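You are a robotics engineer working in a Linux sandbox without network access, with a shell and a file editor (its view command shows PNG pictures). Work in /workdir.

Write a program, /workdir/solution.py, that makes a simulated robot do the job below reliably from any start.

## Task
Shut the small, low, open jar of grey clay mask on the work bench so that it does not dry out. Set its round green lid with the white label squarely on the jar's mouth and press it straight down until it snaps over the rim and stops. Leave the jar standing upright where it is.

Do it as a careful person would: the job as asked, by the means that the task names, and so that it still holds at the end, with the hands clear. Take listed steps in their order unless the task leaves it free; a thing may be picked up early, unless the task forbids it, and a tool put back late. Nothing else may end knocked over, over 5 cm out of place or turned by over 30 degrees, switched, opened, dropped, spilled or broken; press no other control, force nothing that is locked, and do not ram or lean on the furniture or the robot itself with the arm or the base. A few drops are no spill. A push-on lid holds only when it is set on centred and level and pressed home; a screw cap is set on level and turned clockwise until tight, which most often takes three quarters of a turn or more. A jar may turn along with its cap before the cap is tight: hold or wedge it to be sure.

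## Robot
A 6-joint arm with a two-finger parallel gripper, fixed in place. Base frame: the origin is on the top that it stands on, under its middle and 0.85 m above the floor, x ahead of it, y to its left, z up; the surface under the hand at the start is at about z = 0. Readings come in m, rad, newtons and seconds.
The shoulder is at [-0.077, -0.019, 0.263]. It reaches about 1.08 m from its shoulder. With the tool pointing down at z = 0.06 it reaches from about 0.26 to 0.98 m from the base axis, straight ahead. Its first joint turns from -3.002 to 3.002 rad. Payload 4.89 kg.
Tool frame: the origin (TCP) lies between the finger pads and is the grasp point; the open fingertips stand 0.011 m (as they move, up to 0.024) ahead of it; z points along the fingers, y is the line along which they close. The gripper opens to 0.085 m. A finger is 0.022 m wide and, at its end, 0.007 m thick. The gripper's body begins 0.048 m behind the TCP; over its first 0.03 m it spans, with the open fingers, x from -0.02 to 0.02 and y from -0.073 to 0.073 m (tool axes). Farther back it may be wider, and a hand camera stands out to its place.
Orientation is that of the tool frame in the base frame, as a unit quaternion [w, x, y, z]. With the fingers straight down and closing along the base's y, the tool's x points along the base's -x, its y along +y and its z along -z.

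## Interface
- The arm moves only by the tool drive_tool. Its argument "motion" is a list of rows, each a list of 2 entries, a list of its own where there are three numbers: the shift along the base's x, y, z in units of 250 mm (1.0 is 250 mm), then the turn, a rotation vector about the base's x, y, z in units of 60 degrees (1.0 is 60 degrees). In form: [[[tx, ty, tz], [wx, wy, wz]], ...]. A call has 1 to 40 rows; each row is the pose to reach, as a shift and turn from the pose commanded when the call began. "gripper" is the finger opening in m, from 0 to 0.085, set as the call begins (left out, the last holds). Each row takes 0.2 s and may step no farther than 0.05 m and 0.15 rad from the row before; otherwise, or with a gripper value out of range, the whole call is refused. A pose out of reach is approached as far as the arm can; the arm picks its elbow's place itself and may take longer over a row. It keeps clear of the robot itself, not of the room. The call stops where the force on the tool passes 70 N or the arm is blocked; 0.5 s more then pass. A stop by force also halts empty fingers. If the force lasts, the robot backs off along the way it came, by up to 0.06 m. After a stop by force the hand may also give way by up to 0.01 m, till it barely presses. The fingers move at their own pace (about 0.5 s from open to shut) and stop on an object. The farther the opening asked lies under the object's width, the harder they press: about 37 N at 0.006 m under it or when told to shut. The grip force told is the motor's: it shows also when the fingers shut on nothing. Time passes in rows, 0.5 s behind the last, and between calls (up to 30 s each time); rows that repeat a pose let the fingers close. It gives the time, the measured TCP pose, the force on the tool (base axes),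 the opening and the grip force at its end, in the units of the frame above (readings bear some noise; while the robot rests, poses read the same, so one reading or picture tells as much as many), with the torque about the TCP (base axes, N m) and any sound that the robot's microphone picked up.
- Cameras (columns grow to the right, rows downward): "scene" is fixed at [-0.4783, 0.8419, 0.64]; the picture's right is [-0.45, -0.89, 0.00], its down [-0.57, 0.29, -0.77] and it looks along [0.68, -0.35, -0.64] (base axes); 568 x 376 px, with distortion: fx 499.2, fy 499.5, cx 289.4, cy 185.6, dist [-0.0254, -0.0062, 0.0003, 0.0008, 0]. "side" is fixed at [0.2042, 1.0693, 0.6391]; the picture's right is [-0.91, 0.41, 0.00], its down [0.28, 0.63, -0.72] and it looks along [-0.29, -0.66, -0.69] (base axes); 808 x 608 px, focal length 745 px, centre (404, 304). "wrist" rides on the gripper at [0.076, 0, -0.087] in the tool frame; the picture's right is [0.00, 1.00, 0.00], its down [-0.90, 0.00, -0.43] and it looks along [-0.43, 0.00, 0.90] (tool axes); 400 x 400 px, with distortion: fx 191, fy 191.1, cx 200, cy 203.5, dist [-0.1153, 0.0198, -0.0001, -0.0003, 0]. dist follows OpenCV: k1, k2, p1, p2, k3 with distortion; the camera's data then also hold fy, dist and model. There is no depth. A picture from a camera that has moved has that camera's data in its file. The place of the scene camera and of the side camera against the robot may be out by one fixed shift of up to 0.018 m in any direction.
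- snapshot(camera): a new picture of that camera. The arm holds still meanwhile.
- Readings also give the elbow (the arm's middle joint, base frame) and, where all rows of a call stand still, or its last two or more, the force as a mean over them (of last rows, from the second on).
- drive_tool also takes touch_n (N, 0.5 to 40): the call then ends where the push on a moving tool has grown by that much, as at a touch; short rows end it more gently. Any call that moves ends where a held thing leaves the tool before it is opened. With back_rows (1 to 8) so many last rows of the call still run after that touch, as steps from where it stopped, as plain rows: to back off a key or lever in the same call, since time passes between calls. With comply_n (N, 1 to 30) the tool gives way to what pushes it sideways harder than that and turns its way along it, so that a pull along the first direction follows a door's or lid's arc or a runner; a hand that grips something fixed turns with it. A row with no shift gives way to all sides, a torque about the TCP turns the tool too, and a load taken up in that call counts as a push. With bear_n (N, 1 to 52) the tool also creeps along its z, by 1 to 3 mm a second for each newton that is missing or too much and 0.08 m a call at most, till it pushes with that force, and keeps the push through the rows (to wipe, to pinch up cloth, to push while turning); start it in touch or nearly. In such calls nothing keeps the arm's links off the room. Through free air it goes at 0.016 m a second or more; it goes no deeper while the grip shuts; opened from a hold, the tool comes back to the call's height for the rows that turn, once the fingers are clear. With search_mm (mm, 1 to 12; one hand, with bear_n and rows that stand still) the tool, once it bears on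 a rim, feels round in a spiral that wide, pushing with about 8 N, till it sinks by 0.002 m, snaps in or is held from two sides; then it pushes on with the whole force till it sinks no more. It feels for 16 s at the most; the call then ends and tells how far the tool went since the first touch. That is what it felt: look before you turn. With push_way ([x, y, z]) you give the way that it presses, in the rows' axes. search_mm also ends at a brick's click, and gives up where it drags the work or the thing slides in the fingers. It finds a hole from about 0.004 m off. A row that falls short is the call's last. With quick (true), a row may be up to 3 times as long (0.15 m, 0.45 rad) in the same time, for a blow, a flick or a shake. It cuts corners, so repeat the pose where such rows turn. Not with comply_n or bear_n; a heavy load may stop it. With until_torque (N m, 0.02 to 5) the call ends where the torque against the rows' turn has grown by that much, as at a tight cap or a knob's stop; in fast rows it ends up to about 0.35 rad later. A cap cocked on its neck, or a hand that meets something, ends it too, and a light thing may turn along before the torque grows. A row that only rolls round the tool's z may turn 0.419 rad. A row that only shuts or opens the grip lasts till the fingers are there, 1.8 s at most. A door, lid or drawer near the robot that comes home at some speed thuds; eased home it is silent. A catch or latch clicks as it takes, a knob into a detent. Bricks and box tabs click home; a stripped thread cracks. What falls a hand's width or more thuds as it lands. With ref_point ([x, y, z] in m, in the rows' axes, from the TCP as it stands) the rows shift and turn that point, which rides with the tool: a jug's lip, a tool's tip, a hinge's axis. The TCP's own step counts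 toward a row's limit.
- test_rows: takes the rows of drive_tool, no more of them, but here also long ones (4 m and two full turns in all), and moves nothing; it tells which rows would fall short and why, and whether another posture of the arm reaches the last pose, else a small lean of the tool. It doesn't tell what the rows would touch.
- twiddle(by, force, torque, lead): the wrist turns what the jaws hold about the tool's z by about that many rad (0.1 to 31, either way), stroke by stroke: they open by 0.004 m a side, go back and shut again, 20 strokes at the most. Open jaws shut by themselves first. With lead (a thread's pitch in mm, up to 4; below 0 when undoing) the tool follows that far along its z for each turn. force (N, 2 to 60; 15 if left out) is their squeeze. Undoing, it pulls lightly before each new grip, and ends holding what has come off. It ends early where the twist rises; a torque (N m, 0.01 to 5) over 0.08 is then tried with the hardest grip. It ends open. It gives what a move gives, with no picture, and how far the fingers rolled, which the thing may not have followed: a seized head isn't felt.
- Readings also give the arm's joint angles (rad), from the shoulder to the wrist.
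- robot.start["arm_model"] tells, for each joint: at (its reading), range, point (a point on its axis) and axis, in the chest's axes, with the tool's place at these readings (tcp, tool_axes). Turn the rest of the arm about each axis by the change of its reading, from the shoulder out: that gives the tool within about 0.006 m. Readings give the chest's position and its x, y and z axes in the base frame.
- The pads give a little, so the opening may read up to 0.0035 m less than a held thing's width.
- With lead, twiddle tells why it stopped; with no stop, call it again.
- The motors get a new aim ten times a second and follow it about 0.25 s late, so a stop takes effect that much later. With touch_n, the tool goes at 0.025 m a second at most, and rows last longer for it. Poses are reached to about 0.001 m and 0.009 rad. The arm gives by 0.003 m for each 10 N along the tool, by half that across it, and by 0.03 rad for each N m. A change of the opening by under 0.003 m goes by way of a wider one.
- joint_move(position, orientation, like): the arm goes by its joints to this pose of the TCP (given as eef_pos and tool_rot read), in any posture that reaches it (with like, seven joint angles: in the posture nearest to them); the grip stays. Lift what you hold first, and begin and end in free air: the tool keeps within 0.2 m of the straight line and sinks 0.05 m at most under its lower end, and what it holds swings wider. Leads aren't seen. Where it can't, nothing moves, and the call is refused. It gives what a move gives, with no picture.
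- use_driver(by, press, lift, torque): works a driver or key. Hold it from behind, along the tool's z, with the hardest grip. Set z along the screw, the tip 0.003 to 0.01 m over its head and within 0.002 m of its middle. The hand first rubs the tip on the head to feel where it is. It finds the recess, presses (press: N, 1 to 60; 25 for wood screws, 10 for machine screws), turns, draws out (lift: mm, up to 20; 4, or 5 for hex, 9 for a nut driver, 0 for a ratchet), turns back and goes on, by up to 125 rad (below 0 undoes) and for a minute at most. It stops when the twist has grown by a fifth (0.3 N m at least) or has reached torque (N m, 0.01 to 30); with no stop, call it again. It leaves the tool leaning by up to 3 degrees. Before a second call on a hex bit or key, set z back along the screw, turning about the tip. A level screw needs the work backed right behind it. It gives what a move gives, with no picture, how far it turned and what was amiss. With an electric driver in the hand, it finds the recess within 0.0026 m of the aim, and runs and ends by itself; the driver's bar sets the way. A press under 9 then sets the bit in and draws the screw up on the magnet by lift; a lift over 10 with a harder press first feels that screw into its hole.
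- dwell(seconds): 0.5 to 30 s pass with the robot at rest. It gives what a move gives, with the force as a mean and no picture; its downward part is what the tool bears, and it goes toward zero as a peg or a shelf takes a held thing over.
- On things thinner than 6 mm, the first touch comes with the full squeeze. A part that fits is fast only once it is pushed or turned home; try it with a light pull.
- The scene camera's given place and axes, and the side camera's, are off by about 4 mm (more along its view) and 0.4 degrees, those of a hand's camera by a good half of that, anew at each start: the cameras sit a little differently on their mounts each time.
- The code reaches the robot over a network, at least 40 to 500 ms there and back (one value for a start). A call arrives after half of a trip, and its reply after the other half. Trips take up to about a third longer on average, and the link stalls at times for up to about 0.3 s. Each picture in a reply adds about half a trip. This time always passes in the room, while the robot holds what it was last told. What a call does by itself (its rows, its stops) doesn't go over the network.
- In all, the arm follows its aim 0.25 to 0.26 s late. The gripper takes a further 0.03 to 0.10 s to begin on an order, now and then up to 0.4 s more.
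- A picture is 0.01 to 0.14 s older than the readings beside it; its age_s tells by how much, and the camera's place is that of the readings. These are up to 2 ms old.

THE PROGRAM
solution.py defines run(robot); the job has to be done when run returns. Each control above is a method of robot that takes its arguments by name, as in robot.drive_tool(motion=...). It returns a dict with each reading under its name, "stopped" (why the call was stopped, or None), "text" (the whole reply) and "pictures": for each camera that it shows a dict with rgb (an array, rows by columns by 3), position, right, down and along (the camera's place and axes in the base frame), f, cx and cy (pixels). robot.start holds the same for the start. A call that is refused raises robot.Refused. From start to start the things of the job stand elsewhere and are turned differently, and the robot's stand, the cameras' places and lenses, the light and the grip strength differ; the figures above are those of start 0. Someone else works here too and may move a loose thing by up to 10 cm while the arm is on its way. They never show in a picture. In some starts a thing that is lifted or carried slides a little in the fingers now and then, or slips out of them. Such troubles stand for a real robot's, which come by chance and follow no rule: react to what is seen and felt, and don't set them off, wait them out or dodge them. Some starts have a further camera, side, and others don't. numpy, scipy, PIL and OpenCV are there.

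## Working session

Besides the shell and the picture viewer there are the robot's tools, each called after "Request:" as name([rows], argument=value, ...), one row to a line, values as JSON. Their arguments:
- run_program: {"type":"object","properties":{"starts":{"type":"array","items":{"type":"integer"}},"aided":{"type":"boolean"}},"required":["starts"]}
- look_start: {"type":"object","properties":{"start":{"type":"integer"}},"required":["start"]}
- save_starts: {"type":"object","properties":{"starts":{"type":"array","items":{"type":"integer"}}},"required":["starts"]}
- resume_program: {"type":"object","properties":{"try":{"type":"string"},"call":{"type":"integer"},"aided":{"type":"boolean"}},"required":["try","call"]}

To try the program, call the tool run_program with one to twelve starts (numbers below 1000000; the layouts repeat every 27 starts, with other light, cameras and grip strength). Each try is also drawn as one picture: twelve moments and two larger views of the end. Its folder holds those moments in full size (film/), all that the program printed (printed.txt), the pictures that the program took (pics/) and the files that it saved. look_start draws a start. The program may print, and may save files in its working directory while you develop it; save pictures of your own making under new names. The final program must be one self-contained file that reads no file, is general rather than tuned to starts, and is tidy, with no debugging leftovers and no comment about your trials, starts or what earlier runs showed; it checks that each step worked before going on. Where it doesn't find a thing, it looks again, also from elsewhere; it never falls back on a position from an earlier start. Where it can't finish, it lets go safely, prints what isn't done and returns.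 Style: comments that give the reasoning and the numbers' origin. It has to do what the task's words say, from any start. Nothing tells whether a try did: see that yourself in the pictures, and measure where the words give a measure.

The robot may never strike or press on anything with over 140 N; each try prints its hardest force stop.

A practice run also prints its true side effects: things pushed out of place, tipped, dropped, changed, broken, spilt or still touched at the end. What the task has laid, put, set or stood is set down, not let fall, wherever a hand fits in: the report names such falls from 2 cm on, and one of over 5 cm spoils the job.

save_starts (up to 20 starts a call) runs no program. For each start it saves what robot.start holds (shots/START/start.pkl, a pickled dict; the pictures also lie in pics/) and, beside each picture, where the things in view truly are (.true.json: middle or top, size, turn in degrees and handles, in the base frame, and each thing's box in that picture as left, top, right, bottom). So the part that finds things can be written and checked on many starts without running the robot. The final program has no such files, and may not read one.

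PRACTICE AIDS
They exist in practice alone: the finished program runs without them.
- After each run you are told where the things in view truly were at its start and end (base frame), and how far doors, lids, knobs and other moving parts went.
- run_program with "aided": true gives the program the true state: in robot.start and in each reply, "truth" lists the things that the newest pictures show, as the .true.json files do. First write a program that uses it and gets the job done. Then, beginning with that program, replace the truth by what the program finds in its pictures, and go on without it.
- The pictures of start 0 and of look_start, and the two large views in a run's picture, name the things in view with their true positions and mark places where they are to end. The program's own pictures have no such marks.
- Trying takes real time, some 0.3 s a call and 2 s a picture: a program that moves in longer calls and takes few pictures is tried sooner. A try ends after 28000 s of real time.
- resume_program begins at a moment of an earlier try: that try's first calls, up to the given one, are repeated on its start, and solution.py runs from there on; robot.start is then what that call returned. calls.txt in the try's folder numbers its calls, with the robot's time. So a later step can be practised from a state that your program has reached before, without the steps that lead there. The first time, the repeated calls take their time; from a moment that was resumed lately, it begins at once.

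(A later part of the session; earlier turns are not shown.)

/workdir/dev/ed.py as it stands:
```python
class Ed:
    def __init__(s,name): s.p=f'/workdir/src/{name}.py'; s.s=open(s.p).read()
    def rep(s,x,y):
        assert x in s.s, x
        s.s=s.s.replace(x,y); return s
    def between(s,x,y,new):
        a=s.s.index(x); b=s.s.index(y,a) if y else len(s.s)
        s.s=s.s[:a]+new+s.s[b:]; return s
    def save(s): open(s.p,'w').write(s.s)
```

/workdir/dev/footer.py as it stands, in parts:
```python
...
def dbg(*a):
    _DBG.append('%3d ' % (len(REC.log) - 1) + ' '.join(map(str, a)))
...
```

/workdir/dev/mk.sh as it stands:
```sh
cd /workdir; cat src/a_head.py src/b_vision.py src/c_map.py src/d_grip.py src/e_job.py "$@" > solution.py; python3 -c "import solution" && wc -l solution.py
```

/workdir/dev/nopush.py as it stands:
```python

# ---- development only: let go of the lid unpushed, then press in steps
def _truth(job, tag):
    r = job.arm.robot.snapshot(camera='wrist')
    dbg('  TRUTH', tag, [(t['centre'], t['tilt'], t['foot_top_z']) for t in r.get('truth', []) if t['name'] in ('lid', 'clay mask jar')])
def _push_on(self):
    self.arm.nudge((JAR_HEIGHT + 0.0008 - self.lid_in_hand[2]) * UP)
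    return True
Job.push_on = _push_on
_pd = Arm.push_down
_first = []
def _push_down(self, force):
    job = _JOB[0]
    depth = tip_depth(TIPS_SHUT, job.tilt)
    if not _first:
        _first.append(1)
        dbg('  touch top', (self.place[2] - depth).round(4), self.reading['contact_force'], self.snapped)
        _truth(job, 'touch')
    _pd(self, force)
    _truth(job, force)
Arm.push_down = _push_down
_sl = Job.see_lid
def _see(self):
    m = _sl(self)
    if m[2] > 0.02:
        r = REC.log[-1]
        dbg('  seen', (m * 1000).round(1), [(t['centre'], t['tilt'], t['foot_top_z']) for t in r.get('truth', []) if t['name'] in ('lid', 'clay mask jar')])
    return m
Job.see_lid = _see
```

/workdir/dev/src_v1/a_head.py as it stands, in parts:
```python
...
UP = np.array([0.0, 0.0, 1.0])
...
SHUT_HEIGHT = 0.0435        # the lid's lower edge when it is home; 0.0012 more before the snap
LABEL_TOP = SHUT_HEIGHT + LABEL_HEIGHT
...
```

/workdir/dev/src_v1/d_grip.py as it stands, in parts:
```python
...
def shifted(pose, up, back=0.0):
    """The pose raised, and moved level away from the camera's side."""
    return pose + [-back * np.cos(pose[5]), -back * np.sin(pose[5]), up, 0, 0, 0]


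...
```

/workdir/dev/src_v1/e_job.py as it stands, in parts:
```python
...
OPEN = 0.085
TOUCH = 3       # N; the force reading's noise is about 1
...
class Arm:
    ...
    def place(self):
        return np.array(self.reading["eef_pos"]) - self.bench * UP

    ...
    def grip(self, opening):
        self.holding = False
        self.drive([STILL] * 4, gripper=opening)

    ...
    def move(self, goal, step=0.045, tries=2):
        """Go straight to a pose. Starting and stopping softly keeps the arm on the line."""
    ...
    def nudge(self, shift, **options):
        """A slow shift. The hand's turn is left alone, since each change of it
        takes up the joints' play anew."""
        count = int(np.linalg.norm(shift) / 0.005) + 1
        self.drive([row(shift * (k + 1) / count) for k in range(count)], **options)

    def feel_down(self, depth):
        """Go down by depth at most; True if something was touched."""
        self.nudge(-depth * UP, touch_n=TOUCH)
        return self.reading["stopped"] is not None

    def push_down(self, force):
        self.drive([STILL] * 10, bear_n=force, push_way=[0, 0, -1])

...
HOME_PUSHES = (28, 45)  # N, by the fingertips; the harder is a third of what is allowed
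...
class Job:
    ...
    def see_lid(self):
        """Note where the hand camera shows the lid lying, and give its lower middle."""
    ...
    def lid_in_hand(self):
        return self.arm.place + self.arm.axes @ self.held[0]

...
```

Request:
run_program(starts=[5026,5027,5028,7003], aided=true)

```text
start 5026: the program ran to its end; ended at 113 s after 79 calls; force stops 0; side effects: none; picture: runs/032_start5026/film.png
truly, at the start (base frame, m): clay mask jar middle [-0.009, 0.555, 0.025], turned -155.0 degrees; open refill pouch middle [0.25, 0.62, 0.126], turned 82.0 degrees
truly, at the end (base frame, m): clay mask jar middle [-0.01, 0.553, 0.025], turned -156.0 degrees; lid middle [-0.01, 0.553, 0.049], turned -88.0 degrees; open refill pouch middle [0.25, 0.62, 0.126], turned 82.0 degrees; spray nozzle middle [0.24, 0.802, 0.27], turned to 90.0 degrees (shut 0.0, open 90.0); trigger middle [0.24, 0.816, 0.238], turned to -0.0 degrees (shut 0.0, open 19.0); measuring jug middle [0.29, 0.43, 0.073], turned -120.0 degrees; spray head middle [0.24, 0.849, 0.149], turned -90.0 degrees; middle bench drawer middle [0.072, 0.68, -0.138], slid to 0.0 (shut 0.0, open 0.34); spray bottle middle [0.24, 0.85, 0.119], turned -90.0 degrees
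truly, parts that move: spray nozzle turns from 0 (shut) to 90 (open) degrees: 90 at the start, 90 to 90 on the way, 90 at the end; trigger turns from 0 (shut) to 19 (open) degrees: -0 at the start, -0 to -0 on the way, -0 at the end; middle bench drawer slides from 0 (shut) to 340 (open) mm: 0 at the start, 0 to 0 on the way, 0 at the end; left bench drawer slides from 0 (shut) to 340 (open) mm: 0 at the start, 0 to 0 on the way, 0 at the end
The jar is shut.

start 5027: the program ran to its end; ended at 122 s after 80 calls; force stops 0; side effects: none; picture: runs/032_start5027/film.png
truly, at the start (base frame, m): clay mask jar middle [0.048, 0.501, 0.025], turned -177.0 degrees; spray nozzle middle [0.24, 0.752, 0.27], turned to 90.0 degrees (shut 0.0, open 90.0); open refill pouch middle [0.25, 0.57, 0.126], turned 82.0 degrees; trigger middle [0.24, 0.766, 0.238], turned to -0.0 degrees (shut 0.0, open 19.0); spray head middle [0.24, 0.799, 0.149], turned -90.0 degrees; spray bottle middle [0.24, 0.8, 0.119], turned -90.0 degrees; measuring jug middle [0.29, 0.38, 0.073], turned -120.0 degrees; vial cap middle [0.369, 0.7, 0.054], turned -90.0 degrees; lid middle [0.02, 0.82, 0.005], turned -90.0 degrees; oil vial middle [0.369, 0.7, 0.029], turned -90.0 degrees; middle bench drawer middle [0.072, 0.63, -0.138], slid to 0.0 (shut 0.0, open 0.34)
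truly, at the end (base frame, m): clay mask jar middle [0.048, 0.502, 0.025], turned -177.0 degrees; lid middle [0.049, 0.502, 0.049], turned -91.0 degrees; open refill pouch middle [0.25, 0.57, 0.126], turned 82.0 degrees; spray nozzle middle [0.24, 0.752, 0.27], turned to 90.0 degrees (shut 0.0, open 90.0); measuring jug middle [0.29, 0.38, 0.073], turned -120.0 degrees; trigger middle [0.24, 0.766, 0.238], turned to -0.0 degrees (shut 0.0, open 19.0); spray head middle [0.24, 0.799, 0.149], turned -90.0 degrees; spray bottle middle [0.24, 0.8, 0.119], turned -90.0 degrees; middle bench drawer middle [0.072, 0.63, -0.138], slid to 0.0 (shut 0.0, open 0.34); vial cap middle [0.369, 0.7, 0.054], turned -90.0 degrees; oil vial middle [0.369, 0.7, 0.029], turned -90.0 degrees
truly, parts that move: spray nozzle turns from 0 (shut) to 90 (open) degrees: 90 at the start, 90 to 90 on the way, 90 at the end; trigger turns from 0 (shut) to 19 (open) degrees: -0 at the start, -0 to -0 on the way, -0 at the end; middle bench drawer slides from 0 (shut) to 340 (open) mm: 0 at the start, 0 to 0 on the way, 0 at the end; shower gel bottle flip lid turns from 0 (shut) to 150 (open) degrees: -0 at the start, -0 to -0 on the way, -0 at the end; junior shampoo bottle flip lid turns from 0 (shut) to 150 (open) degrees: -0 at the start, -0 to -0 on the way, -0 at the end; right bench drawer slides from 0 (shut) to 340 (open) mm: 0 at the start, 0 to 0 on the way, 0 at the end
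The jar is shut.

start 5028: the program ran to its end; ended at 139 s after 77 calls; force stops 0; side effects: none; picture: runs/032_start5028/film.png
truly, at the start (base frame, m): clay mask jar middle [0.118, 0.579, 0.025], turned 123.0 degrees
truly, at the end (base frame, m): clay mask jar middle [0.118, 0.58, 0.025], turned 123.0 degrees; lid middle [0.118, 0.58, 0.048], turned -89.0 degrees; open refill pouch middle [0.25, 0.57, 0.126], turned 82.0 degrees; spray nozzle middle [0.24, 0.752, 0.27], turned to 90.0 degrees (shut 0.0, open 90.0); trigger middle [0.24, 0.767, 0.238], turned to -0.0 degrees (shut 0.0, open 19.0); spray head middle [0.24, 0.8, 0.149], turned -90.0 degrees; spray bottle middle [0.24, 0.8, 0.119], turned -90.0 degrees; measuring jug middle [0.29, 0.38, 0.073], turned -120.0 degrees; middle bench drawer middle [0.071, 0.63, -0.138], slid to 0.0 (shut 0.0, open 0.34)
truly, parts that move: spray nozzle turns from 0 (shut) to 90 (open) degrees: 90 at the start, 90 to 90 on the way, 90 at the end; trigger turns from 0 (shut) to 19 (open) degrees: -0 at the start, -0 to -0 on the way, -0 at the end; shower gel bottle flip lid turns from 0 (shut) to 150 (open) degrees: -0 at the start, -0 to -0 on the way, -0 at the end; junior shampoo bottle flip lid turns from 0 (shut) to 150 (open) degrees: -0 at the start, -0 to -0 on the way, -0 at the end; middle bench drawer slides from 0 (shut) to 340 (open) mm: 0 at the start, 0 to 0 on the way, 0 at the end
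The jar is shut.

start 7003: the program ran to its end; ended at 144 s after 100 calls; force stops 0; side effects: none; picture: runs/032_start7003/film.png
truly, at the start (base frame, m): clay mask jar middle [0.379, 0.522, 0.025], turned 78.0 degrees; open refill pouch middle [0.25, 0.52, 0.126], turned 82.0 degrees; spray nozzle middle [0.24, 0.702, 0.27], turned to 90.0 degrees (shut 0.0, open 90.0); trigger middle [0.24, 0.716, 0.238], turned to -0.0 degrees (shut 0.0, open 19.0); spray head middle [0.24, 0.749, 0.149], turned -90.0 degrees; lid middle [0.02, 0.77, 0.005], turned -90.0 degrees; measuring jug middle [0.29, 0.33, 0.073], turned -120.0 degrees; spray bottle middle [0.24, 0.75, 0.119], turned -90.0 degrees; middle bench drawer middle [0.072, 0.58, -0.138], slid to 0.0 (shut 0.0, open 0.34)
truly, at the end (base frame, m): clay mask jar middle [0.38, 0.523, 0.025], turned 79.0 degrees; lid middle [0.38, 0.523, 0.049], turned -103.0 degrees; plastic tumbler middle [0.47, 0.47, 0.046], turned -90.0 degrees; open refill pouch middle [0.25, 0.52, 0.126], turned 82.0 degrees; measuring jug middle [0.29, 0.33, 0.073], turned -120.0 degrees; vial cap middle [0.557, 0.65, 0.054], turned -90.0 degrees; oil vial middle [0.557, 0.65, 0.029], turned -90.0 degrees; spray bottle middle [0.24, 0.75, 0.119], turned -90.0 degrees; trigger middle [0.24, 0.716, 0.238], turned to -0.0 degrees (shut 0.0, open 19.0); spray nozzle middle [0.24, 0.702, 0.27], turned to 90.0 degrees (shut 0.0, open 90.0); spray head middle [0.24, 0.749, 0.149], turned -90.0 degrees; funnel middle [0.4, 0.87, 0.063], turned -90.0 degrees; middle bench drawer middle [0.072, 0.58, -0.138], slid to 0.0 (shut 0.0, open 0.34)
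truly, parts that move: spray nozzle turns from 0 (shut) to 90 (open) degrees: 90 at the start, 90 to 90 on the way, 90 at the end; trigger turns from 0 (shut) to 19 (open) degrees: -0 at the start, -0 to -0 on the way, -0 at the end; middle bench drawer slides from 0 (shut) to 340 (open) mm: 0 at the start, 0 to 0 on the way, 0 at the end; shower gel bottle flip lid turns from 0 (shut) to 150 (open) degrees: -0 at the start, -0 to -0 on the way, -0 at the end; junior shampoo bottle flip lid turns from 0 (shut) to 150 (open) degrees: -0 at the start, -0 to -0 on the way, -0 at the end
Trouble: the lid has slipped out of the fingers.
The jar is shut.
```

```bash
cd /workdir && for d in runs/032_*; do echo "== $d"; grep -E 'snap|top|pulled|says|Trouble' $d/dbg.txt | cut -c1-150 | head -20; done
```

```text
== runs/032_start5026
 59    # 59 snap stopped in row 6: the force on the tool changed by as much as was asked; the commanded pose now lies on the row's line, as far along 
 59   touch top 0.0537 [0.4, 0.1, 2.5] True
 62   top 0.0532 [0.1, -3.6, 27.9] True
 64   top 0.0529 [0.2, -7.8, 44.6] True
 68   home says False
 75   TRUTH pulled [([-0.01, 0.553, 0.036], 0, [0.011, 0.061]), ([-0.01, 0.553, 0.061], 0, [0.056, 0.066])]
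== runs/032_start5027
 60    # 60 snap stopped in row 6: the force on the tool changed by as much as was asked; the commanded pose now lies on the row's line, as far along 
 60   touch top 0.054 [-0.4, -0.2, 1.4] True
 63   top 0.0531 [-0.8, -5.1, 27.9] True
 65   top 0.053 [-0.9, -8.4, 44.7] True
 69   home says False
 76   TRUTH pulled [([0.048, 0.501, 0.036], 0, [0.011, 0.06]), ([0.048, 0.501, 0.061], 0, [0.056, 0.065])]
== runs/032_start5028
 59   touch top 0.0535 [-0.1, -0.5, 1.2] False
 61    # 61 snap None
 62   top 0.052 [-1.9, -6.2, 30.1] True
 66   home says True
 73   TRUTH pulled [([0.118, 0.581, 0.036], 0, [0.012, 0.061]), ([0.118, 0.581, 0.06], 0, [0.055, 0.065])]
== runs/032_start7003
 51    # 51 thud stopped in row 10: the held thing left the tool; the commanded pose is now the measured one
 51 Trouble: the lid has slipped out of the fingers.
 80    # 80 snap stopped in row 6: the force on the tool changed by as much as was asked; the commanded pose now lies on the row's line, as far along 
 80   touch top 0.0539 [-0.3, -0.1, 0.8] True
 83   top 0.0533 [-5.1, -4.5, 27.9] True
 85   top 0.0532 [-6.4, -5.4, 44.1] True
 89   home says False
 96   TRUTH pulled [([0.38, 0.523, 0.036], 1, [0.011, 0.061]), ([0.38, 0.522, 0.061], 1, [0.055, 0.066])]
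```

```bash
cd /workdir && python3 - <<'E'
import sys; sys.path.insert(0,'dev')
from ed import Ed
e=Ed('e_job')
e.rep('''TOUCH = 3       # N; the force reading's noise is about 1
''','''TOUCH = 3       # N; the force reading's noise is about 1
# A row's length when lid meets jar or fingertips meet lid. At the full 0.025 m/s, the
# jolt alone can snap the lid on before it has sunk all the way.
GENTLE = 0.001
''')
e.rep('''    def nudge(self, shift, **options):''','''    def nudge(self, shift, step=0.005, **options):''')
e.rep('''        count = int(np.linalg.norm(shift) / 0.005) + 1
''','''        count = min(int(np.linalg.norm(shift) / step) + 1, 40)
''')
e.rep('''    def feel_down(self, depth):''','''    def feel_down(self, depth, step=0.005):''')
e.rep('''self.nudge(-depth * UP, touch_n=TOUCH)''','''self.nudge(-depth * UP, step, touch_n=TOUCH)''')
e.rep('''arm.feel_down(self.lid_in_hand[2] - SHUT_HEIGHT + 0.004)''','''arm.feel_down(self.lid_in_hand[2] - SHUT_HEIGHT + 0.004, GENTLE)''')
e.rep('''arm.feel_down(arm.place[2] - depth - LABEL_TOP + 0.004):''','''arm.feel_down(arm.place[2] - depth - LABEL_TOP + 0.004, GENTLE):''')
e.rep('''                if home and arm.snapped or proud > 0.002:
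                    break
''','''                if home and arm.snapped or proud > 0.002:
                    break
            else:
                # It has snapped and stops under the hardest push: it is as deep as it goes.
                home |= arm.snapped
''')
e.rep('The jar stands elsewhere now.','The jar stands elsewhere than expected.')
e.rep('The lid lies elsewhere now.','The lid lies elsewhere than expected.')
e.save()
E
sh dev/mk.sh dev/footer.py dev/nopush.py; cat dev/drop.py
```

```text
1443 solution.py
_go = Job.go_to_jar
_N = [0]
def _go2(s):
    rng = np.random.default_rng(int(abs(REC.start['eef_pos'][0]) * 1e4) + _N[0])
    if _N[0] >= 1: return _go(s)
    _N[0] += 1
    low, look = s.approach_jar()
    s.fly(look)
    way = np.append(s.spot[:2] - s.jars[-1], 0); way /= np.linalg.norm(way)
    d = rng.uniform(0.028, 0.035)
    goal = s.arm.pose; goal[:2] = low[:2]; goal[2] = low[2] + HOVER; goal[:3] += way * d
    s.arm.move(goal)
    s.arm.holding = False
    s.arm.drive([STILL] * 5, gripper=0.085)
    r = REC.snapshot(camera='scene')
    t = [t for t in r['truth'] if t['name'] == 'lid' and t['centre'][2] < 0.3]
    print('DROP %.3f' % d, [(np.round(np.array(x['centre']) - [*s.jars[-1], 0], 3), x['tilt']) for x in t])
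    raise Trouble('dropped')
Job.go_to_jar = _go2
_drive = Arm.drive
def _drive2(s, rows, **o):
    _drive(s, rows, **o)
    names = [x.name for x in traceback.extract_stack()]
    if 'turn_label_up' in names and (s.holding or 'close_on' in names[-3:]) and 'fly' not in names:
        r = REC.snapshot(camera='scene')
        t = [t for t in r['truth'] if t['name'] == 'lid' and t['centre'][2] < 0.3]
        dbg('  odd-step', names[-3:-1], s.place.round(3), s.reading['opening'], s.reading['finger_force'], s.reading['contact_force'], [(np.round(x['centre'], 3), x['tilt']) for x in t])
Arm.drive = _drive2
```

Request:
run_program(starts=[5026,5027,7003,6030,5029,5023], aided=true)

```text
start 5026: the program ran to its end; ended at 107 s after 72 calls; force stops 0; side effects: none; picture: runs/033_start5026/film.png
truly, at the start (base frame, m): clay mask jar middle [-0.009, 0.555, 0.025], turned -155.0 degrees; open refill pouch middle [0.25, 0.62, 0.126], turned 82.0 degrees
truly, at the end (base frame, m): clay mask jar middle [-0.009, 0.555, 0.025], turned -155.0 degrees; lid middle [-0.009, 0.555, 0.049], turned -93.0 degrees; open refill pouch middle [0.25, 0.62, 0.126], turned 82.0 degrees; spray nozzle middle [0.24, 0.802, 0.27], turned to 90.0 degrees (shut 0.0, open 90.0); trigger middle [0.24, 0.816, 0.238], turned to -0.0 degrees (shut 0.0, open 19.0); measuring jug middle [0.29, 0.43, 0.073], turned -120.0 degrees; spray head middle [0.24, 0.849, 0.149], turned -90.0 degrees; middle bench drawer middle [0.072, 0.68, -0.138], slid to 0.0 (shut 0.0, open 0.34); spray bottle middle [0.24, 0.85, 0.119], turned -90.0 degrees
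truly, parts that move: spray nozzle turns from 0 (shut) to 90 (open) degrees: 90 at the start, 90 to 90 on the way, 90 at the end; trigger turns from 0 (shut) to 19 (open) degrees: -0 at the start, -0 to -0 on the way, -0 at the end; middle bench drawer slides from 0 (shut) to 340 (open) mm: 0 at the start, 0 to 0 on the way, 0 at the end; left bench drawer slides from 0 (shut) to 340 (open) mm: 0 at the start, 0 to 0 on the way, 0 at the end
The jar is shut.

start 5027: the program ran to its end; ended at 114 s after 70 calls; force stops 0; side effects: none; picture: runs/033_start5027/film.png
truly, at the start (base frame, m): clay mask jar middle [0.048, 0.501, 0.025], turned -177.0 degrees; spray nozzle middle [0.24, 0.752, 0.27], turned to 90.0 degrees (shut 0.0, open 90.0); open refill pouch middle [0.25, 0.57, 0.126], turned 82.0 degrees; trigger middle [0.24, 0.766, 0.238], turned to -0.0 degrees (shut 0.0, open 19.0); spray head middle [0.24, 0.799, 0.149], turned -90.0 degrees; spray bottle middle [0.24, 0.8, 0.119], turned -90.0 degrees; measuring jug middle [0.29, 0.38, 0.073], turned -120.0 degrees; vial cap middle [0.369, 0.7, 0.054], turned -90.0 degrees; lid middle [0.02, 0.82, 0.005], turned -90.0 degrees; oil vial middle [0.369, 0.7, 0.029], turned -90.0 degrees; middle bench drawer middle [0.072, 0.63, -0.138], slid to 0.0 (shut 0.0, open 0.34)
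truly, at the end (base frame, m): clay mask jar middle [0.048, 0.502, 0.025], turned -177.0 degrees; lid middle [0.048, 0.502, 0.049], turned -90.0 degrees; open refill pouch middle [0.25, 0.57, 0.126], turned 82.0 degrees; spray nozzle middle [0.24, 0.752, 0.27], turned to 90.0 degrees (shut 0.0, open 90.0); measuring jug middle [0.29, 0.38, 0.073], turned -120.0 degrees; trigger middle [0.24, 0.766, 0.238], turned to -0.0 degrees (shut 0.0, open 19.0); spray head middle [0.24, 0.799, 0.149], turned -90.0 degrees; spray bottle middle [0.24, 0.8, 0.119], turned -90.0 degrees; middle bench drawer middle [0.072, 0.63, -0.138], slid to 0.0 (shut 0.0, open 0.34); vial cap middle [0.369, 0.7, 0.054], turned -90.0 degrees; oil vial middle [0.369, 0.7, 0.029], turned -90.0 degrees
truly, parts that move: spray nozzle turns from 0 (shut) to 90 (open) degrees: 90 at the start, 90 to 90 on the way, 90 at the end; trigger turns from 0 (shut) to 19 (open) degrees: -0 at the start, -0 to -0 on the way, -0 at the end; middle bench drawer slides from 0 (shut) to 340 (open) mm: 0 at the start, 0 to 0 on the way, 0 at the end; shower gel bottle flip lid turns from 0 (shut) to 150 (open) degrees: -0 at the start, -0 to -0 on the way, -0 at the end; junior shampoo bottle flip lid turns from 0 (shut) to 150 (open) degrees: -0 at the start, -0 to -0 on the way, -0 at the end; right bench drawer slides from 0 (shut) to 340 (open) mm: 0 at the start, 0 to 0 on the way, 0 at the end
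The jar is shut.

start 7003: the program ran to its end; ended at 119 s after 73 calls; force stops 0; side effects: none; picture: runs/033_start7003/film.png
truly, at the start (base frame, m): clay mask jar middle [0.379, 0.522, 0.025], turned 78.0 degrees; open refill pouch middle [0.25, 0.52, 0.126], turned 82.0 degrees; spray nozzle middle [0.24, 0.702, 0.27], turned to 90.0 degrees (shut 0.0, open 90.0); trigger middle [0.24, 0.716, 0.238], turned to -0.0 degrees (shut 0.0, open 19.0); spray head middle [0.24, 0.749, 0.149], turned -90.0 degrees; lid middle [0.02, 0.77, 0.005], turned -90.0 degrees; measuring jug middle [0.29, 0.33, 0.073], turned -120.0 degrees; spray bottle middle [0.24, 0.75, 0.119], turned -90.0 degrees; middle bench drawer middle [0.072, 0.58, -0.138], slid to 0.0 (shut 0.0, open 0.34)
truly, at the end (base frame, m): clay mask jar middle [0.38, 0.522, 0.025], turned 78.0 degrees; lid middle [0.38, 0.522, 0.048], turned -96.0 degrees; open refill pouch middle [0.25, 0.52, 0.126], turned 82.0 degrees; plastic tumbler middle [0.47, 0.47, 0.046], turned -90.0 degrees; measuring jug middle [0.29, 0.33, 0.073], turned -120.0 degrees; vial cap middle [0.557, 0.65, 0.054], turned -90.0 degrees; oil vial middle [0.557, 0.65, 0.029], turned -90.0 degrees; trigger middle [0.24, 0.716, 0.238], turned to -0.0 degrees (shut 0.0, open 19.0); spray bottle middle [0.24, 0.75, 0.119], turned -90.0 degrees; spray nozzle middle [0.24, 0.702, 0.27], turned to 90.0 degrees (shut 0.0, open 90.0); spray head middle [0.24, 0.749, 0.149], turned -90.0 degrees; funnel middle [0.4, 0.87, 0.063], turned -90.0 degrees; middle bench drawer middle [0.072, 0.58, -0.138], slid to 0.0 (shut 0.0, open 0.34)
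truly, parts that move: spray nozzle turns from 0 (shut) to 90 (open) degrees: 90 at the start, 90 to 90 on the way, 90 at the end; trigger turns from 0 (shut) to 19 (open) degrees: -0 at the start, -0 to -0 on the way, -0 at the end; middle bench drawer slides from 0 (shut) to 340 (open) mm: 0 at the start, 0 to 0 on the way, 0 at the end; shower gel bottle flip lid turns from 0 (shut) to 150 (open) degrees: -0 at the start, -0 to -0 on the way, -0 at the end; junior shampoo bottle flip lid turns from 0 (shut) to 150 (open) degrees: -0 at the start, -0 to -0 on the way, -0 at the end
The jar is shut.

start 6030: the program ran to its end; ended at 144 s after 89 calls; force stops 0; side effects: none; picture: runs/033_start6030/film.png
truly, at the start (base frame, m): clay mask jar middle [0.371, 0.641, 0.025], turned -134.0 degrees; measuring jug middle [0.29, 0.33, 0.073], turned -120.0 degrees; open refill pouch middle [0.25, 0.52, 0.126], turned 82.0 degrees; plastic tumbler middle [0.47, 0.47, 0.046], turned -90.0 degrees; washing up bowl middle [0.4, 0.0, 0.075], turned -90.0 degrees; bottle brush middle [0.175, 0.0, 0.032], turned -88.0 degrees; spray nozzle middle [0.24, 0.702, 0.27], turned to 90.0 degrees (shut 0.0, open 90.0); trigger middle [0.24, 0.717, 0.238], turned to -0.0 degrees (shut 0.0, open 19.0)
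truly, at the end (base frame, m): clay mask jar middle [0.371, 0.642, 0.025], turned -134.0 degrees; lid middle [0.371, 0.642, 0.048], turned -138.0 degrees; open refill pouch middle [0.25, 0.52, 0.126], turned 82.0 degrees; spray bottle middle [0.24, 0.75, 0.119], turned -90.0 degrees; vial cap middle [0.555, 0.65, 0.054], turned -90.0 degrees; oil vial middle [0.555, 0.65, 0.029], turned -90.0 degrees; plastic tumbler middle [0.47, 0.47, 0.046], turned -90.0 degrees; trigger middle [0.24, 0.717, 0.238], turned to -0.0 degrees (shut 0.0, open 19.0); spray nozzle middle [0.24, 0.702, 0.27], turned to 90.0 degrees (shut 0.0, open 90.0); spray head middle [0.24, 0.75, 0.149], turned -90.0 degrees; funnel middle [0.4, 0.87, 0.063], turned -90.0 degrees; measuring jug middle [0.29, 0.33, 0.073], turned -120.0 degrees; scouring sponge middle [0.21, 0.95, 0.015]; soap dish middle [0.53, 0.97, 0.012], turned -90.0 degrees
truly, parts that move: spray nozzle turns from 0 (shut) to 90 (open) degrees: 90 at the start, 90 to 90 on the way, 90 at the end; trigger turns from 0 (shut) to 19 (open) degrees: -0 at the start, -0 to -0 on the way, -0 at the end; shower gel bottle flip lid turns from 0 (shut) to 150 (open) degrees: -0 at the start, -0 to -0 on the way, -0 at the end; junior shampoo bottle flip lid turns from 0 (shut) to 150 (open) degrees: -0 at the start, -0 to -0 on the way, -0 at the end
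Trouble: the lid has slipped out of the fingers.
The jar is shut.

start 5029: the program ran to its end; ended at 106 s after 69 calls; force stops 0; side effects: none; picture: runs/033_start5029/film.png
truly, at the start (base frame, m): clay mask jar middle [0.752, 0.051, 0.025], turned -52.0 degrees; spray head middle [0.6, -0.24, 0.149], turned -180.0 degrees; trigger middle [0.567, -0.24, 0.238], turned to -0.0 degrees (shut 0.0, open 19.0); lid middle [0.62, -0.02, 0.005], turned -180.0 degrees; spray nozzle middle [0.552, -0.24, 0.27], turned to 90.0 degrees (shut 0.0, open 90.0); spray bottle middle [0.6, -0.24, 0.119], turned -180.0 degrees; scouring sponge middle [0.8, -0.21, 0.015]; open refill pouch middle [0.37, -0.25, 0.126], turned -8.0 degrees; middle bench drawer middle [0.43, -0.071, -0.138], slid to 0.0 (shut 0.0, open 0.34)
truly, at the end (base frame, m): clay mask jar middle [0.753, 0.051, 0.025], turned -52.0 degrees; lid middle [0.752, 0.051, 0.049], turned 143.0 degrees; spray head middle [0.6, -0.24, 0.149], turned -180.0 degrees; scouring sponge middle [0.8, -0.21, 0.015]; trigger middle [0.567, -0.24, 0.238], turned to -0.0 degrees (shut 0.0, open 19.0); spray nozzle middle [0.552, -0.24, 0.27], turned to 90.0 degrees (shut 0.0, open 90.0); spray bottle middle [0.6, -0.24, 0.119], turned -180.0 degrees; left bench drawer middle [0.957, -0.071, -0.138], slid to 0.0 (shut 0.0, open 0.34)
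truly, parts that move: trigger turns from 0 (shut) to 19 (open) degrees: -0 at the start, -0 to -0 on the way, -0 at the end; spray nozzle turns from 0 (shut) to 90 (open) degrees: 90 at the start, 90 to 90 on the way, 90 at the end; middle bench drawer slides from 0 (shut) to 340 (open) mm: 0 at the start, 0 to 0 on the way, 0 at the end; left bench drawer slides from 0 (shut) to 340 (open) mm: 0 at the start, 0 to 0 on the way, 0 at the end
The jar is shut.

start 5023: the program ran to its end; ended at 117 s after 75 calls; force stops 0; side effects: none; picture: runs/033_start5023/film.png
truly, at the start (base frame, m): clay mask jar middle [0.339, 0.807, 0.025], turned -21.0 degrees; washing up bowl middle [0.4, 0.1, 0.075], turned -90.0 degrees; bottle brush middle [0.175, 0.1, 0.032], turned -88.0 degrees; measuring jug middle [0.29, 0.43, 0.073], turned -120.0 degrees; toilet roll middle [0.52, 0.23, 0.541], turned -98.0 degrees; open refill pouch middle [0.25, 0.62, 0.126], turned 82.0 degrees; plastic tumbler middle [0.47, 0.57, 0.046], turned -90.0 degrees
truly, at the end (base frame, m): clay mask jar middle [0.339, 0.807, 0.025], turned -21.0 degrees; lid middle [0.339, 0.807, 0.048], turned -87.0 degrees; spray bottle middle [0.24, 0.85, 0.119], turned -90.0 degrees; trigger middle [0.24, 0.816, 0.238], turned to -0.0 degrees (shut 0.0, open 19.0); spray head middle [0.24, 0.849, 0.149], turned -90.0 degrees; spray nozzle middle [0.24, 0.802, 0.27], turned to 90.0 degrees (shut 0.0, open 90.0); vial cap middle [0.519, 0.75, 0.054], turned -90.0 degrees; open refill pouch middle [0.25, 0.62, 0.126], turned 82.0 degrees; funnel middle [0.4, 0.97, 0.063], turned -90.0 degrees; oil vial middle [0.519, 0.75, 0.029], turned -90.0 degrees; plastic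 tumbler middle [0.47, 0.57, 0.046], turned -90.0 degrees; scouring sponge middle [0.21, 1.05, 0.015]; soap dish middle [0.53, 1.07, 0.012], turned -90.0 degrees; measuring jug middle [0.29, 0.43, 0.073], turned -120.0 degrees; middle bench drawer middle [0.072, 0.68, -0.138], slid to 0.0 (shut 0.0, open 0.34); bar of soap middle [0.36, 1.21, 0.015], turned -75.0 degrees
truly, parts that move: spray nozzle turns from 0 (shut) to 90 (open) degrees: 90 at the start, 90 to 90 on the way, 90 at the end; trigger turns from 0 (shut) to 19 (open) degrees: -0 at the start, -0 to -0 on the way, -0 at the end; shower gel bottle flip lid turns from 0 (shut) to 150 (open) degrees: -0 at the start, -0 to -0 on the way, -0 at the end; middle bench drawer slides from 0 (shut) to 340 (open) mm: 0 at the start, 0 to 0 on the way, 0 at the end; left bench drawer slides from 0 (shut) to 340 (open) mm: 0 at the start, 0 to 0 on the way, 0 at the end
The jar is shut.
```

```bash
cd /workdir && for d in runs/033_*; do echo "== $d"; grep -E 'snap|top|pulled|says|Trouble|lid \[' $d/dbg.txt | cut -c1-110 | head -20; done
```

```text
== runs/033_start5023
 67   touch top 0.0542 [0.1, -0.4, 0.8] False
 69    # 69 snap None
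 70   top 0.052 [-3.7, -4.9, 29.0] True
 74   lid [ 0.3  0.  44. ]
== runs/033_start5026
 62    # 62 snap stopped in row 27: the force on the tool changed by as much as was asked; the commanded pose 
 62   touch top 0.0536 [-0.6, -1.1, 0.4] True
 65   top 0.0531 [-1.9, -5.5, 27.9] True
 67   top 0.0529 [0.5, -8.5, 44.6] True
 71   lid [ 0.5  0.5 45. ]
== runs/033_start5027
 60    # 60 snap stopped in row 28: the force on the tool changed by as much as was asked; the commanded pose 
 60   touch top 0.0536 [-1.4, -0.8, 1.2] True
 63   top 0.0529 [-0.2, -5.2, 28.4] True
 65   top 0.0527 [-0.1, -7.8, 44.4] True
 69   lid [ 0.6  1.2 45. ]
== runs/033_start5029
 59    # 59 snap stopped in row 26: the force on the tool changed by as much as was asked; the commanded pose 
 59   touch top 0.054 [-0.1, 0.0, 0.1] True
 62   top 0.0532 [-5.2, 1.6, 28.0] True
 64   top 0.0531 [-8.0, 0.1, 44.9] True
 68   lid [ 0.1 -0.8 44.4]
== runs/033_start6030
 48    # 48 thud stopped in row 13: the held thing left the tool; the commanded pose is now the measured one
 48 Trouble: the lid has slipped out of the fingers.
 81   touch top 0.0538 [-0.7, 0.2, 1.7] False
 83    # 83 snap None
 84   top 0.0516 [-3.6, -4.0, 29.0] True
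 88   lid [ 0.5  0.8 43.4]
== runs/033_start7003
 65   touch top 0.0537 [0.0, -0.1, 1.0] False
 67    # 67 snap None
 68   top 0.0519 [-4.7, -3.5, 27.4] True
 72   lid [ 0.7  0.  43.5]
```

```bash
cd /workdir && cp dev/src_v1/e_job.py src/e_job.py && python3 - <<'E'
import sys; sys.path.insert(0,'dev')
from ed import Ed
e=Ed('e_job')
e.between('''        home = False
        if arm.feel_down(arm.place[2] - depth - LABEL_TOP''','''        arm.move(shifted(arm.pose, 0.02), 0.02)
        arm.grip(OPEN)
        middle = self.see_lid()''','''        # Stop just short of the label and push in one go, since a lid sinks deepest
        # when it snaps under a lasting load.
        arm.feel_down(arm.place[2] - depth - LABEL_TOP - 0.003)
        for force in HOME_PUSHES:
            arm.push_down(force)
            dbg("  top", (arm.place[2] - depth).round(4), arm.reading["contact_force"], arm.snapped)
            proud = arm.place[2] - depth - LABEL_TOP
            # A cocked lid stands 0.003 proud, and more force would only jam it.
            seated = abs(proud) < 0.002
            deep = proud < 0.0003   # a quarter of the way that a loose lid can sink
            if not seated or deep and arm.snapped:
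                break
''')
e.rep('''        return home and abs(middle[2] - SHUT_HEIGHT) < 0.004''','''        # A lid that has snapped and stops under the hardest push is as deep as it goes.
        return seated and (deep or arm.snapped) and abs(middle[2] - SHUT_HEIGHT) < 0.004''')
e.rep('The jar stands elsewhere now.','The jar stands elsewhere than expected.')
e.rep('The lid lies elsewhere now.','The lid lies elsewhere than expected.')
e.save()
e=Ed('a_head')
e.rep("SHUT_HEIGHT = 0.0435        # the lid's lower edge when it is home; 0.0012 more before the snap","SHUT_HEIGHT = 0.0435        # the lid's lower edge when it is home; 0.0012 more while it is loose")
e.save()
E
sed -n '/def press_home/,/def draw_back/p' src/e_job.py; sh dev/mk.sh dev/footer.py dev/nopush.py
```

```text
    def press_home(self):
        """Press on the middle of a lid that lies in its seat; True if it is home then."""
        arm = self.arm
        middle = self.see_lid()
        # On the rim its lower edge would be at the jar's full height.
        if abs(middle[2] - SHUT_HEIGHT) > 0.004:
            return False
        arm.grip(0.0)
        depth = tip_depth(TIPS_SHUT, self.tilt)
        corner = arm.axes @ [-HALF_FINGER * np.sign(self.tilt), 0, TIPS_SHUT]
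        arm.nudge((middle - arm.place - corner) * [1, 1, 0])
        # Stop just short of the label and push in one go, since a lid sinks deepest
        # when it snaps under a lasting load.
        arm.feel_down(arm.place[2] - depth - LABEL_TOP - 0.003)
        for force in HOME_PUSHES:
            arm.push_down(force)
            dbg("  top", (arm.place[2] - depth).round(4), arm.reading["contact_force"], arm.snapped)
            proud = arm.place[2] - depth - LABEL_TOP
            # A cocked lid stands 0.003 proud, and more force would only jam it.
            seated = abs(proud) < 0.002
            deep = proud < 0.0003   # a quarter of the way that a loose lid can sink
            if not seated or deep and arm.snapped:
                break
        arm.move(shifted(arm.pose, 0.02), 0.02)
        arm.grip(OPEN)
        middle = self.see_lid()
        dbg("  lid", ((middle - [*self.jars[-1], 0]) * 1000).round(1))
        # A lid that has snapped and stops under the hardest push is as deep as it goes.
        return seated and (deep or arm.snapped) and abs(middle[2] - SHUT_HEIGHT) < 0.004

    def draw_back(self):
1440 solution.py
```

Request:
run_program(starts=[5026,5027,7003,6030,5029,5021], aided=true)

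```text
start 5026: the program ran to its end; ended at 105 s after 78 calls; force stops 0; side effects: none; picture: runs/034_start5026/film.png
truly, at the start (base frame, m): clay mask jar middle [-0.009, 0.555, 0.025], turned -155.0 degrees; open refill pouch middle [0.25, 0.62, 0.126], turned 82.0 degrees
truly, at the end (base frame, m): clay mask jar middle [-0.008, 0.555, 0.025], turned -155.0 degrees; lid middle [-0.008, 0.555, 0.048], turned -94.0 degrees; open refill pouch middle [0.25, 0.62, 0.126], turned 82.0 degrees; spray nozzle middle [0.24, 0.802, 0.27], turned to 90.0 degrees (shut 0.0, open 90.0); trigger middle [0.24, 0.816, 0.238], turned to -0.0 degrees (shut 0.0, open 19.0); measuring jug middle [0.29, 0.43, 0.073], turned -120.0 degrees; spray head middle [0.24, 0.849, 0.149], turned -90.0 degrees; middle bench drawer middle [0.072, 0.68, -0.138], slid to 0.0 (shut 0.0, open 0.34); spray bottle middle [0.24, 0.85, 0.119], turned -90.0 degrees
truly, parts that move: spray nozzle turns from 0 (shut) to 90 (open) degrees: 90 at the start, 90 to 90 on the way, 90 at the end; trigger turns from 0 (shut) to 19 (open) degrees: -0 at the start, -0 to -0 on the way, -0 at the end; middle bench drawer slides from 0 (shut) to 340 (open) mm: 0 at the start, 0 to 0 on the way, 0 at the end; left bench drawer slides from 0 (shut) to 340 (open) mm: 0 at the start, 0 to 0 on the way, 0 at the end
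Trouble: the lid is not home.
The jar is shut.

start 5027: the program ran to its end; ended at 104 s after 69 calls; force stops 0; side effects: none; picture: runs/034_start5027/film.png
truly, at the start (base frame, m): clay mask jar middle [0.048, 0.501, 0.025], turned -177.0 degrees; spray nozzle middle [0.24, 0.752, 0.27], turned to 90.0 degrees (shut 0.0, open 90.0); open refill pouch middle [0.25, 0.57, 0.126], turned 82.0 degrees; trigger middle [0.24, 0.766, 0.238], turned to -0.0 degrees (shut 0.0, open 19.0); spray head middle [0.24, 0.799, 0.149], turned -90.0 degrees; spray bottle middle [0.24, 0.8, 0.119], turned -90.0 degrees; measuring jug middle [0.29, 0.38, 0.073], turned -120.0 degrees; vial cap middle [0.369, 0.7, 0.054], turned -90.0 degrees; lid middle [0.02, 0.82, 0.005], turned -90.0 degrees; oil vial middle [0.369, 0.7, 0.029], turned -90.0 degrees; middle bench drawer middle [0.072, 0.63, -0.138], slid to 0.0 (shut 0.0, open 0.34)
truly, at the end (base frame, m): clay mask jar middle [0.048, 0.502, 0.025], turned -177.0 degrees; lid middle [0.048, 0.502, 0.048], turned -93.0 degrees; open refill pouch middle [0.25, 0.57, 0.126], turned 82.0 degrees; spray nozzle middle [0.24, 0.752, 0.27], turned to 90.0 degrees (shut 0.0, open 90.0); measuring jug middle [0.29, 0.38, 0.073], turned -120.0 degrees; trigger middle [0.24, 0.766, 0.238], turned to -0.0 degrees (shut 0.0, open 19.0); spray head middle [0.24, 0.799, 0.149], turned -90.0 degrees; spray bottle middle [0.24, 0.8, 0.119], turned -90.0 degrees; middle bench drawer middle [0.072, 0.63, -0.138], slid to 0.0 (shut 0.0, open 0.34); vial cap middle [0.369, 0.7, 0.054], turned -90.0 degrees; oil vial middle [0.369, 0.7, 0.029], turned -90.0 degrees
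truly, parts that move: spray nozzle turns from 0 (shut) to 90 (open) degrees: 90 at the start, 90 to 90 on the way, 90 at the end; trigger turns from 0 (shut) to 19 (open) degrees: -0 at the start, -0 to -0 on the way, -0 at the end; middle bench drawer slides from 0 (shut) to 340 (open) mm: 0 at the start, 0 to 0 on the way, 0 at the end; shower gel bottle flip lid turns from 0 (shut) to 150 (open) degrees: -0 at the start, -0 to -0 on the way, -0 at the end; junior shampoo bottle flip lid turns from 0 (shut) to 150 (open) degrees: -0 at the start, -0 to -0 on the way, -0 at the end; right bench drawer slides from 0 (shut) to 340 (open) mm: 0 at the start, 0 to 0 on the way, 0 at the end
The jar is shut.

start 7003: the program ran to its end; ended at 472 s after 330 calls; force stops 0; side effects: none; picture: runs/034_start7003/film.png
truly, at the start (base frame, m): clay mask jar middle [0.379, 0.522, 0.025], turned 78.0 degrees; open refill pouch middle [0.25, 0.52, 0.126], turned 82.0 degrees; spray nozzle middle [0.24, 0.702, 0.27], turned to 90.0 degrees (shut 0.0, open 90.0); trigger middle [0.24, 0.716, 0.238], turned to -0.0 degrees (shut 0.0, open 19.0); spray head middle [0.24, 0.749, 0.149], turned -90.0 degrees; lid middle [0.02, 0.77, 0.005], turned -90.0 degrees; measuring jug middle [0.29, 0.33, 0.073], turned -120.0 degrees; spray bottle middle [0.24, 0.75, 0.119], turned -90.0 degrees; middle bench drawer middle [0.072, 0.58, -0.138], slid to 0.0 (shut 0.0, open 0.34)
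truly, at the end (base frame, m): clay mask jar middle [0.379, 0.522, 0.025], turned 78.0 degrees; spray nozzle middle [0.24, 0.702, 0.27], turned to 90.0 degrees (shut 0.0, open 90.0); trigger middle [0.24, 0.716, 0.238], turned to -0.0 degrees (shut 0.0, open 19.0); spray head middle [0.24, 0.749, 0.149], turned -90.0 degrees; spray bottle middle [0.24, 0.75, 0.119], turned -90.0 degrees; open refill pouch middle [0.25, 0.52, 0.126], turned 82.0 degrees
truly, parts that move: spray nozzle turns from 0 (shut) to 90 (open) degrees: 90 at the start, 90 to 90 on the way, 90 at the end; trigger turns from 0 (shut) to 19 (open) degrees: -0 at the start, -0 to -0 on the way, -0 at the end; middle bench drawer slides from 0 (shut) to 340 (open) mm: 0 at the start, 0 to 0 on the way, 0 at the end; shower gel bottle flip lid turns from 0 (shut) to 150 (open) degrees: -0 at the start, -0 to -0 on the way, -0 at the end; junior shampoo bottle flip lid turns from 0 (shut) to 150 (open) degrees: -0 at the start, -0 to -0 on the way, -0 at the end
Trouble: the lid has slipped out of the fingers.
Trouble: the lid is nowhere to be seen.
Trouble: the lid is nowhere to be seen.
Trouble: the lid is nowhere to be seen.
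Trouble: the lid is nowhere to be seen.
Trouble: the map shows no room for the hand at the lid or at the jar.
Trouble: the map shows no room for the hand at the lid or at the jar.
Trouble: the map shows no room for the hand at the lid or at the jar.
Not done: the lid is not pressed home on the jar.

start 6030: the program ran to its end; ended at 118 s after 77 calls; force stops 0; side effects: none; picture: runs/034_start6030/film.png
truly, at the start (base frame, m): clay mask jar middle [0.371, 0.641, 0.025], turned -134.0 degrees; measuring jug middle [0.29, 0.33, 0.073], turned -120.0 degrees; open refill pouch middle [0.25, 0.52, 0.126], turned 82.0 degrees; plastic tumbler middle [0.47, 0.47, 0.046], turned -90.0 degrees; washing up bowl middle [0.4, 0.0, 0.075], turned -90.0 degrees; bottle brush middle [0.175, 0.0, 0.032], turned -88.0 degrees; spray nozzle middle [0.24, 0.702, 0.27], turned to 90.0 degrees (shut 0.0, open 90.0); trigger middle [0.24, 0.717, 0.238], turned to -0.0 degrees (shut 0.0, open 19.0)
truly, at the end (base frame, m): clay mask jar middle [0.372, 0.641, 0.025], turned -134.0 degrees; lid middle [0.372, 0.641, 0.048], turned -30.0 degrees; spray bottle middle [0.24, 0.75, 0.119], turned -90.0 degrees; open refill pouch middle [0.25, 0.52, 0.126], turned 82.0 degrees; vial cap middle [0.555, 0.65, 0.054], turned -90.0 degrees; oil vial middle [0.555, 0.65, 0.029], turned -90.0 degrees; trigger middle [0.24, 0.717, 0.238], turned to -0.0 degrees (shut 0.0, open 19.0); plastic tumbler middle [0.47, 0.47, 0.046], turned -90.0 degrees; spray nozzle middle [0.24, 0.702, 0.27], turned to 90.0 degrees (shut 0.0, open 90.0); spray head middle [0.24, 0.75, 0.149], turned -90.0 degrees; funnel middle [0.4, 0.87, 0.063], turned -90.0 degrees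; measuring jug middle [0.29, 0.33, 0.073], turned -120.0 degrees; scouring sponge middle [0.21, 0.95, 0.015]; soap dish middle [0.53, 0.97, 0.012], turned -90.0 degrees
truly, parts that move: spray nozzle turns from 0 (shut) to 90 (open) degrees: 90 at the start, 90 to 90 on the way, 90 at the end; trigger turns from 0 (shut) to 19 (open) degrees: -0 at the start, -0 to -0 on the way, -0 at the end; shower gel bottle flip lid turns from 0 (shut) to 150 (open) degrees: -0 at the start, -0 to -0 on the way, -0 at the end; junior shampoo bottle flip lid turns from 0 (shut) to 150 (open) degrees: -0 at the start, -0 to -0 on the way, -0 at the end
The jar is shut.

start 5029: the program ran to its end; ended at 94 s after 67 calls; force stops 0; side effects: none; picture: runs/034_start5029/film.png
truly, at the start (base frame, m): clay mask jar middle [0.752, 0.051, 0.025], turned -52.0 degrees; spray head middle [0.6, -0.24, 0.149], turned -180.0 degrees; trigger middle [0.567, -0.24, 0.238], turned to -0.0 degrees (shut 0.0, open 19.0); lid middle [0.62, -0.02, 0.005], turned -180.0 degrees; spray nozzle middle [0.552, -0.24, 0.27], turned to 90.0 degrees (shut 0.0, open 90.0); spray bottle middle [0.6, -0.24, 0.119], turned -180.0 degrees; scouring sponge middle [0.8, -0.21, 0.015]; open refill pouch middle [0.37, -0.25, 0.126], turned -8.0 degrees; middle bench drawer middle [0.43, -0.071, -0.138], slid to 0.0 (shut 0.0, open 0.34)
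truly, at the end (base frame, m): clay mask jar middle [0.752, 0.051, 0.025], turned -52.0 degrees; lid middle [0.752, 0.051, 0.048], turned 141.0 degrees; spray head middle [0.6, -0.24, 0.149], turned -180.0 degrees; scouring sponge middle [0.8, -0.21, 0.015]; trigger middle [0.567, -0.24, 0.238], turned to -0.0 degrees (shut 0.0, open 19.0); spray nozzle middle [0.552, -0.24, 0.27], turned to 90.0 degrees (shut 0.0, open 90.0); spray bottle middle [0.6, -0.24, 0.119], turned -180.0 degrees; left bench drawer middle [0.957, -0.071, -0.138], slid to 0.0 (shut 0.0, open 0.34)
truly, parts that move: trigger turns from 0 (shut) to 19 (open) degrees: -0 at the start, -0 to -0 on the way, -0 at the end; spray nozzle turns from 0 (shut) to 90 (open) degrees: 90 at the start, 90 to 90 on the way, 90 at the end; middle bench drawer slides from 0 (shut) to 340 (open) mm: 0 at the start, 0 to 0 on the way, 0 at the end; left bench drawer slides from 0 (shut) to 340 (open) mm: 0 at the start, 0 to 0 on the way, 0 at the end
The jar is shut.

start 5021: the program ran to its end; ended at 102 s after 68 calls; force stops 0; side effects: none; picture: runs/034_start5021/film.png
truly, at the start (base frame, m): clay mask jar middle [0.158, 0.588, 0.025], turned -121.0 degrees
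truly, at the end (base frame, m): clay mask jar middle [0.158, 0.588, 0.025], turned -121.0 degrees; open refill pouch middle [0.25, 0.57, 0.126], turned 82.0 degrees; lid middle [0.158, 0.588, 0.048], turned -103.0 degrees; spray nozzle middle [0.24, 0.752, 0.27], turned to 90.0 degrees (shut 0.0, open 90.0); trigger middle [0.24, 0.767, 0.238], turned to -0.0 degrees (shut 0.0, open 19.0); spray head middle [0.24, 0.8, 0.149], turned -90.0 degrees; spray bottle middle [0.24, 0.8, 0.119], turned -90.0 degrees; measuring jug middle [0.29, 0.38, 0.073], turned -120.0 degrees; vial cap middle [0.363, 0.7, 0.054], turned -90.0 degrees; oil vial middle [0.363, 0.7, 0.029], turned -90.0 degrees; middle bench drawer middle [0.071, 0.63, -0.138], slid to 0.0 (shut 0.0, open 0.34); plastic tumbler middle [0.47, 0.52, 0.046], turned -90.0 degrees
truly, parts that move: spray nozzle turns from 0 (shut) to 90 (open) degrees: 90 at the start, 90 to 90 on the way, 90 at the end; trigger turns from 0 (shut) to 19 (open) degrees: -0 at the start, -0 to -0 on the way, -0 at the end; shower gel bottle flip lid turns from 0 (shut) to 150 (open) degrees: -0 at the start, -0 to -0 on the way, -0 at the end; junior shampoo bottle flip lid turns from 0 (shut) to 150 (open) degrees: -0 at the start, -0 to -0 on the way, -0 at the end; middle bench drawer slides from 0 (shut) to 340 (open) mm: 0 at the start, 0 to 0 on the way, 0 at the end
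The jar is shut.
```

```bash
cd /workdir && for d in runs/034_*; do echo "== $d"; grep -E 'tilt|snap|top|pulled|says|Trouble|lid \[' $d/dbg.txt | cut -c1-110 | head -20; done
```

```text
== runs/034_start5021
 34   tilt -10.0 [ 0.016  0.818  0.018  0.022 -0.173  3.266]
 60   touch top 0.0559 [-0.3, -0.7, 0.7] False
 62    # 62 snap None
 63   top 0.0517 [-1.7, -3.9, 28.5] True
 67   lid [-0.2  0.2 43.9]
== runs/034_start5026
 34   tilt 0.0 [0.018 0.865 0.016 0.    0.    3.261]
 57 Trouble: the lid is not home.
 60   tilt 0.0 [-0.008  0.554  0.064  0.     0.     3.185]
 70   touch top 0.0567 [-0.5, 0.2, 1.2] False
 72    # 72 snap None
 73   top 0.0523 [-1.5, -4.5, 27.2] True
 77   lid [ 0.8 -0.5 43.9]
== runs/034_start5027
 34   tilt 0.0 [0.016 0.819 0.016 0.    0.    2.816]
 61   touch top 0.0573 [0.3, -0.5, -0.4] False
 63    # 63 snap None
 64   top 0.0521 [-0.7, -6.0, 29.0] True
 68   lid [-0.4  0.9 43.7]
== runs/034_start5029
 34   tilt 0.0 [ 0.617 -0.019  0.016  0.     0.     1.307]
 59   touch top 0.0557 [0.2, 0.0, -0.2] False
 61    # 61 snap None
 62   top 0.0515 [-5.8, 1.8, 28.6] True
 66   lid [-0.2 -0.6 43.1]
== runs/034_start6030
 35   tilt -10.0 [ 0.017  0.766  0.018  0.149 -0.09   4.168]
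 69   touch top 0.0553 [0.9, 0.4, -0.5] False
 71    # 71 snap None
 72   top 0.0517 [-6.4, -4.1, 30.1] True
 76   lid [ 1.1  0.  43.7]
== runs/034_start7003
 34   tilt 0.0 [0.019 0.767 0.016 0.    0.    5.366]
 50    # 50 thud stopped in row 6: the held thing left the tool; the commanded pose is now the measured one
 50 Trouble: the lid has slipped out of the fingers.
 91 Trouble: the lid is nowhere to be seen.
130 Trouble: the lid is nowhere to be seen.
169 Trouble: the lid is nowhere to be seen.
208 Trouble: the lid is nowhere to be seen.
254 Trouble: the map shows no room for the hand at the lid or at the jar.
293 Trouble: the map shows no room for the hand at the lid or at the jar.
328 Trouble: the map shows no room for the hand at the lid or at the jar.
```

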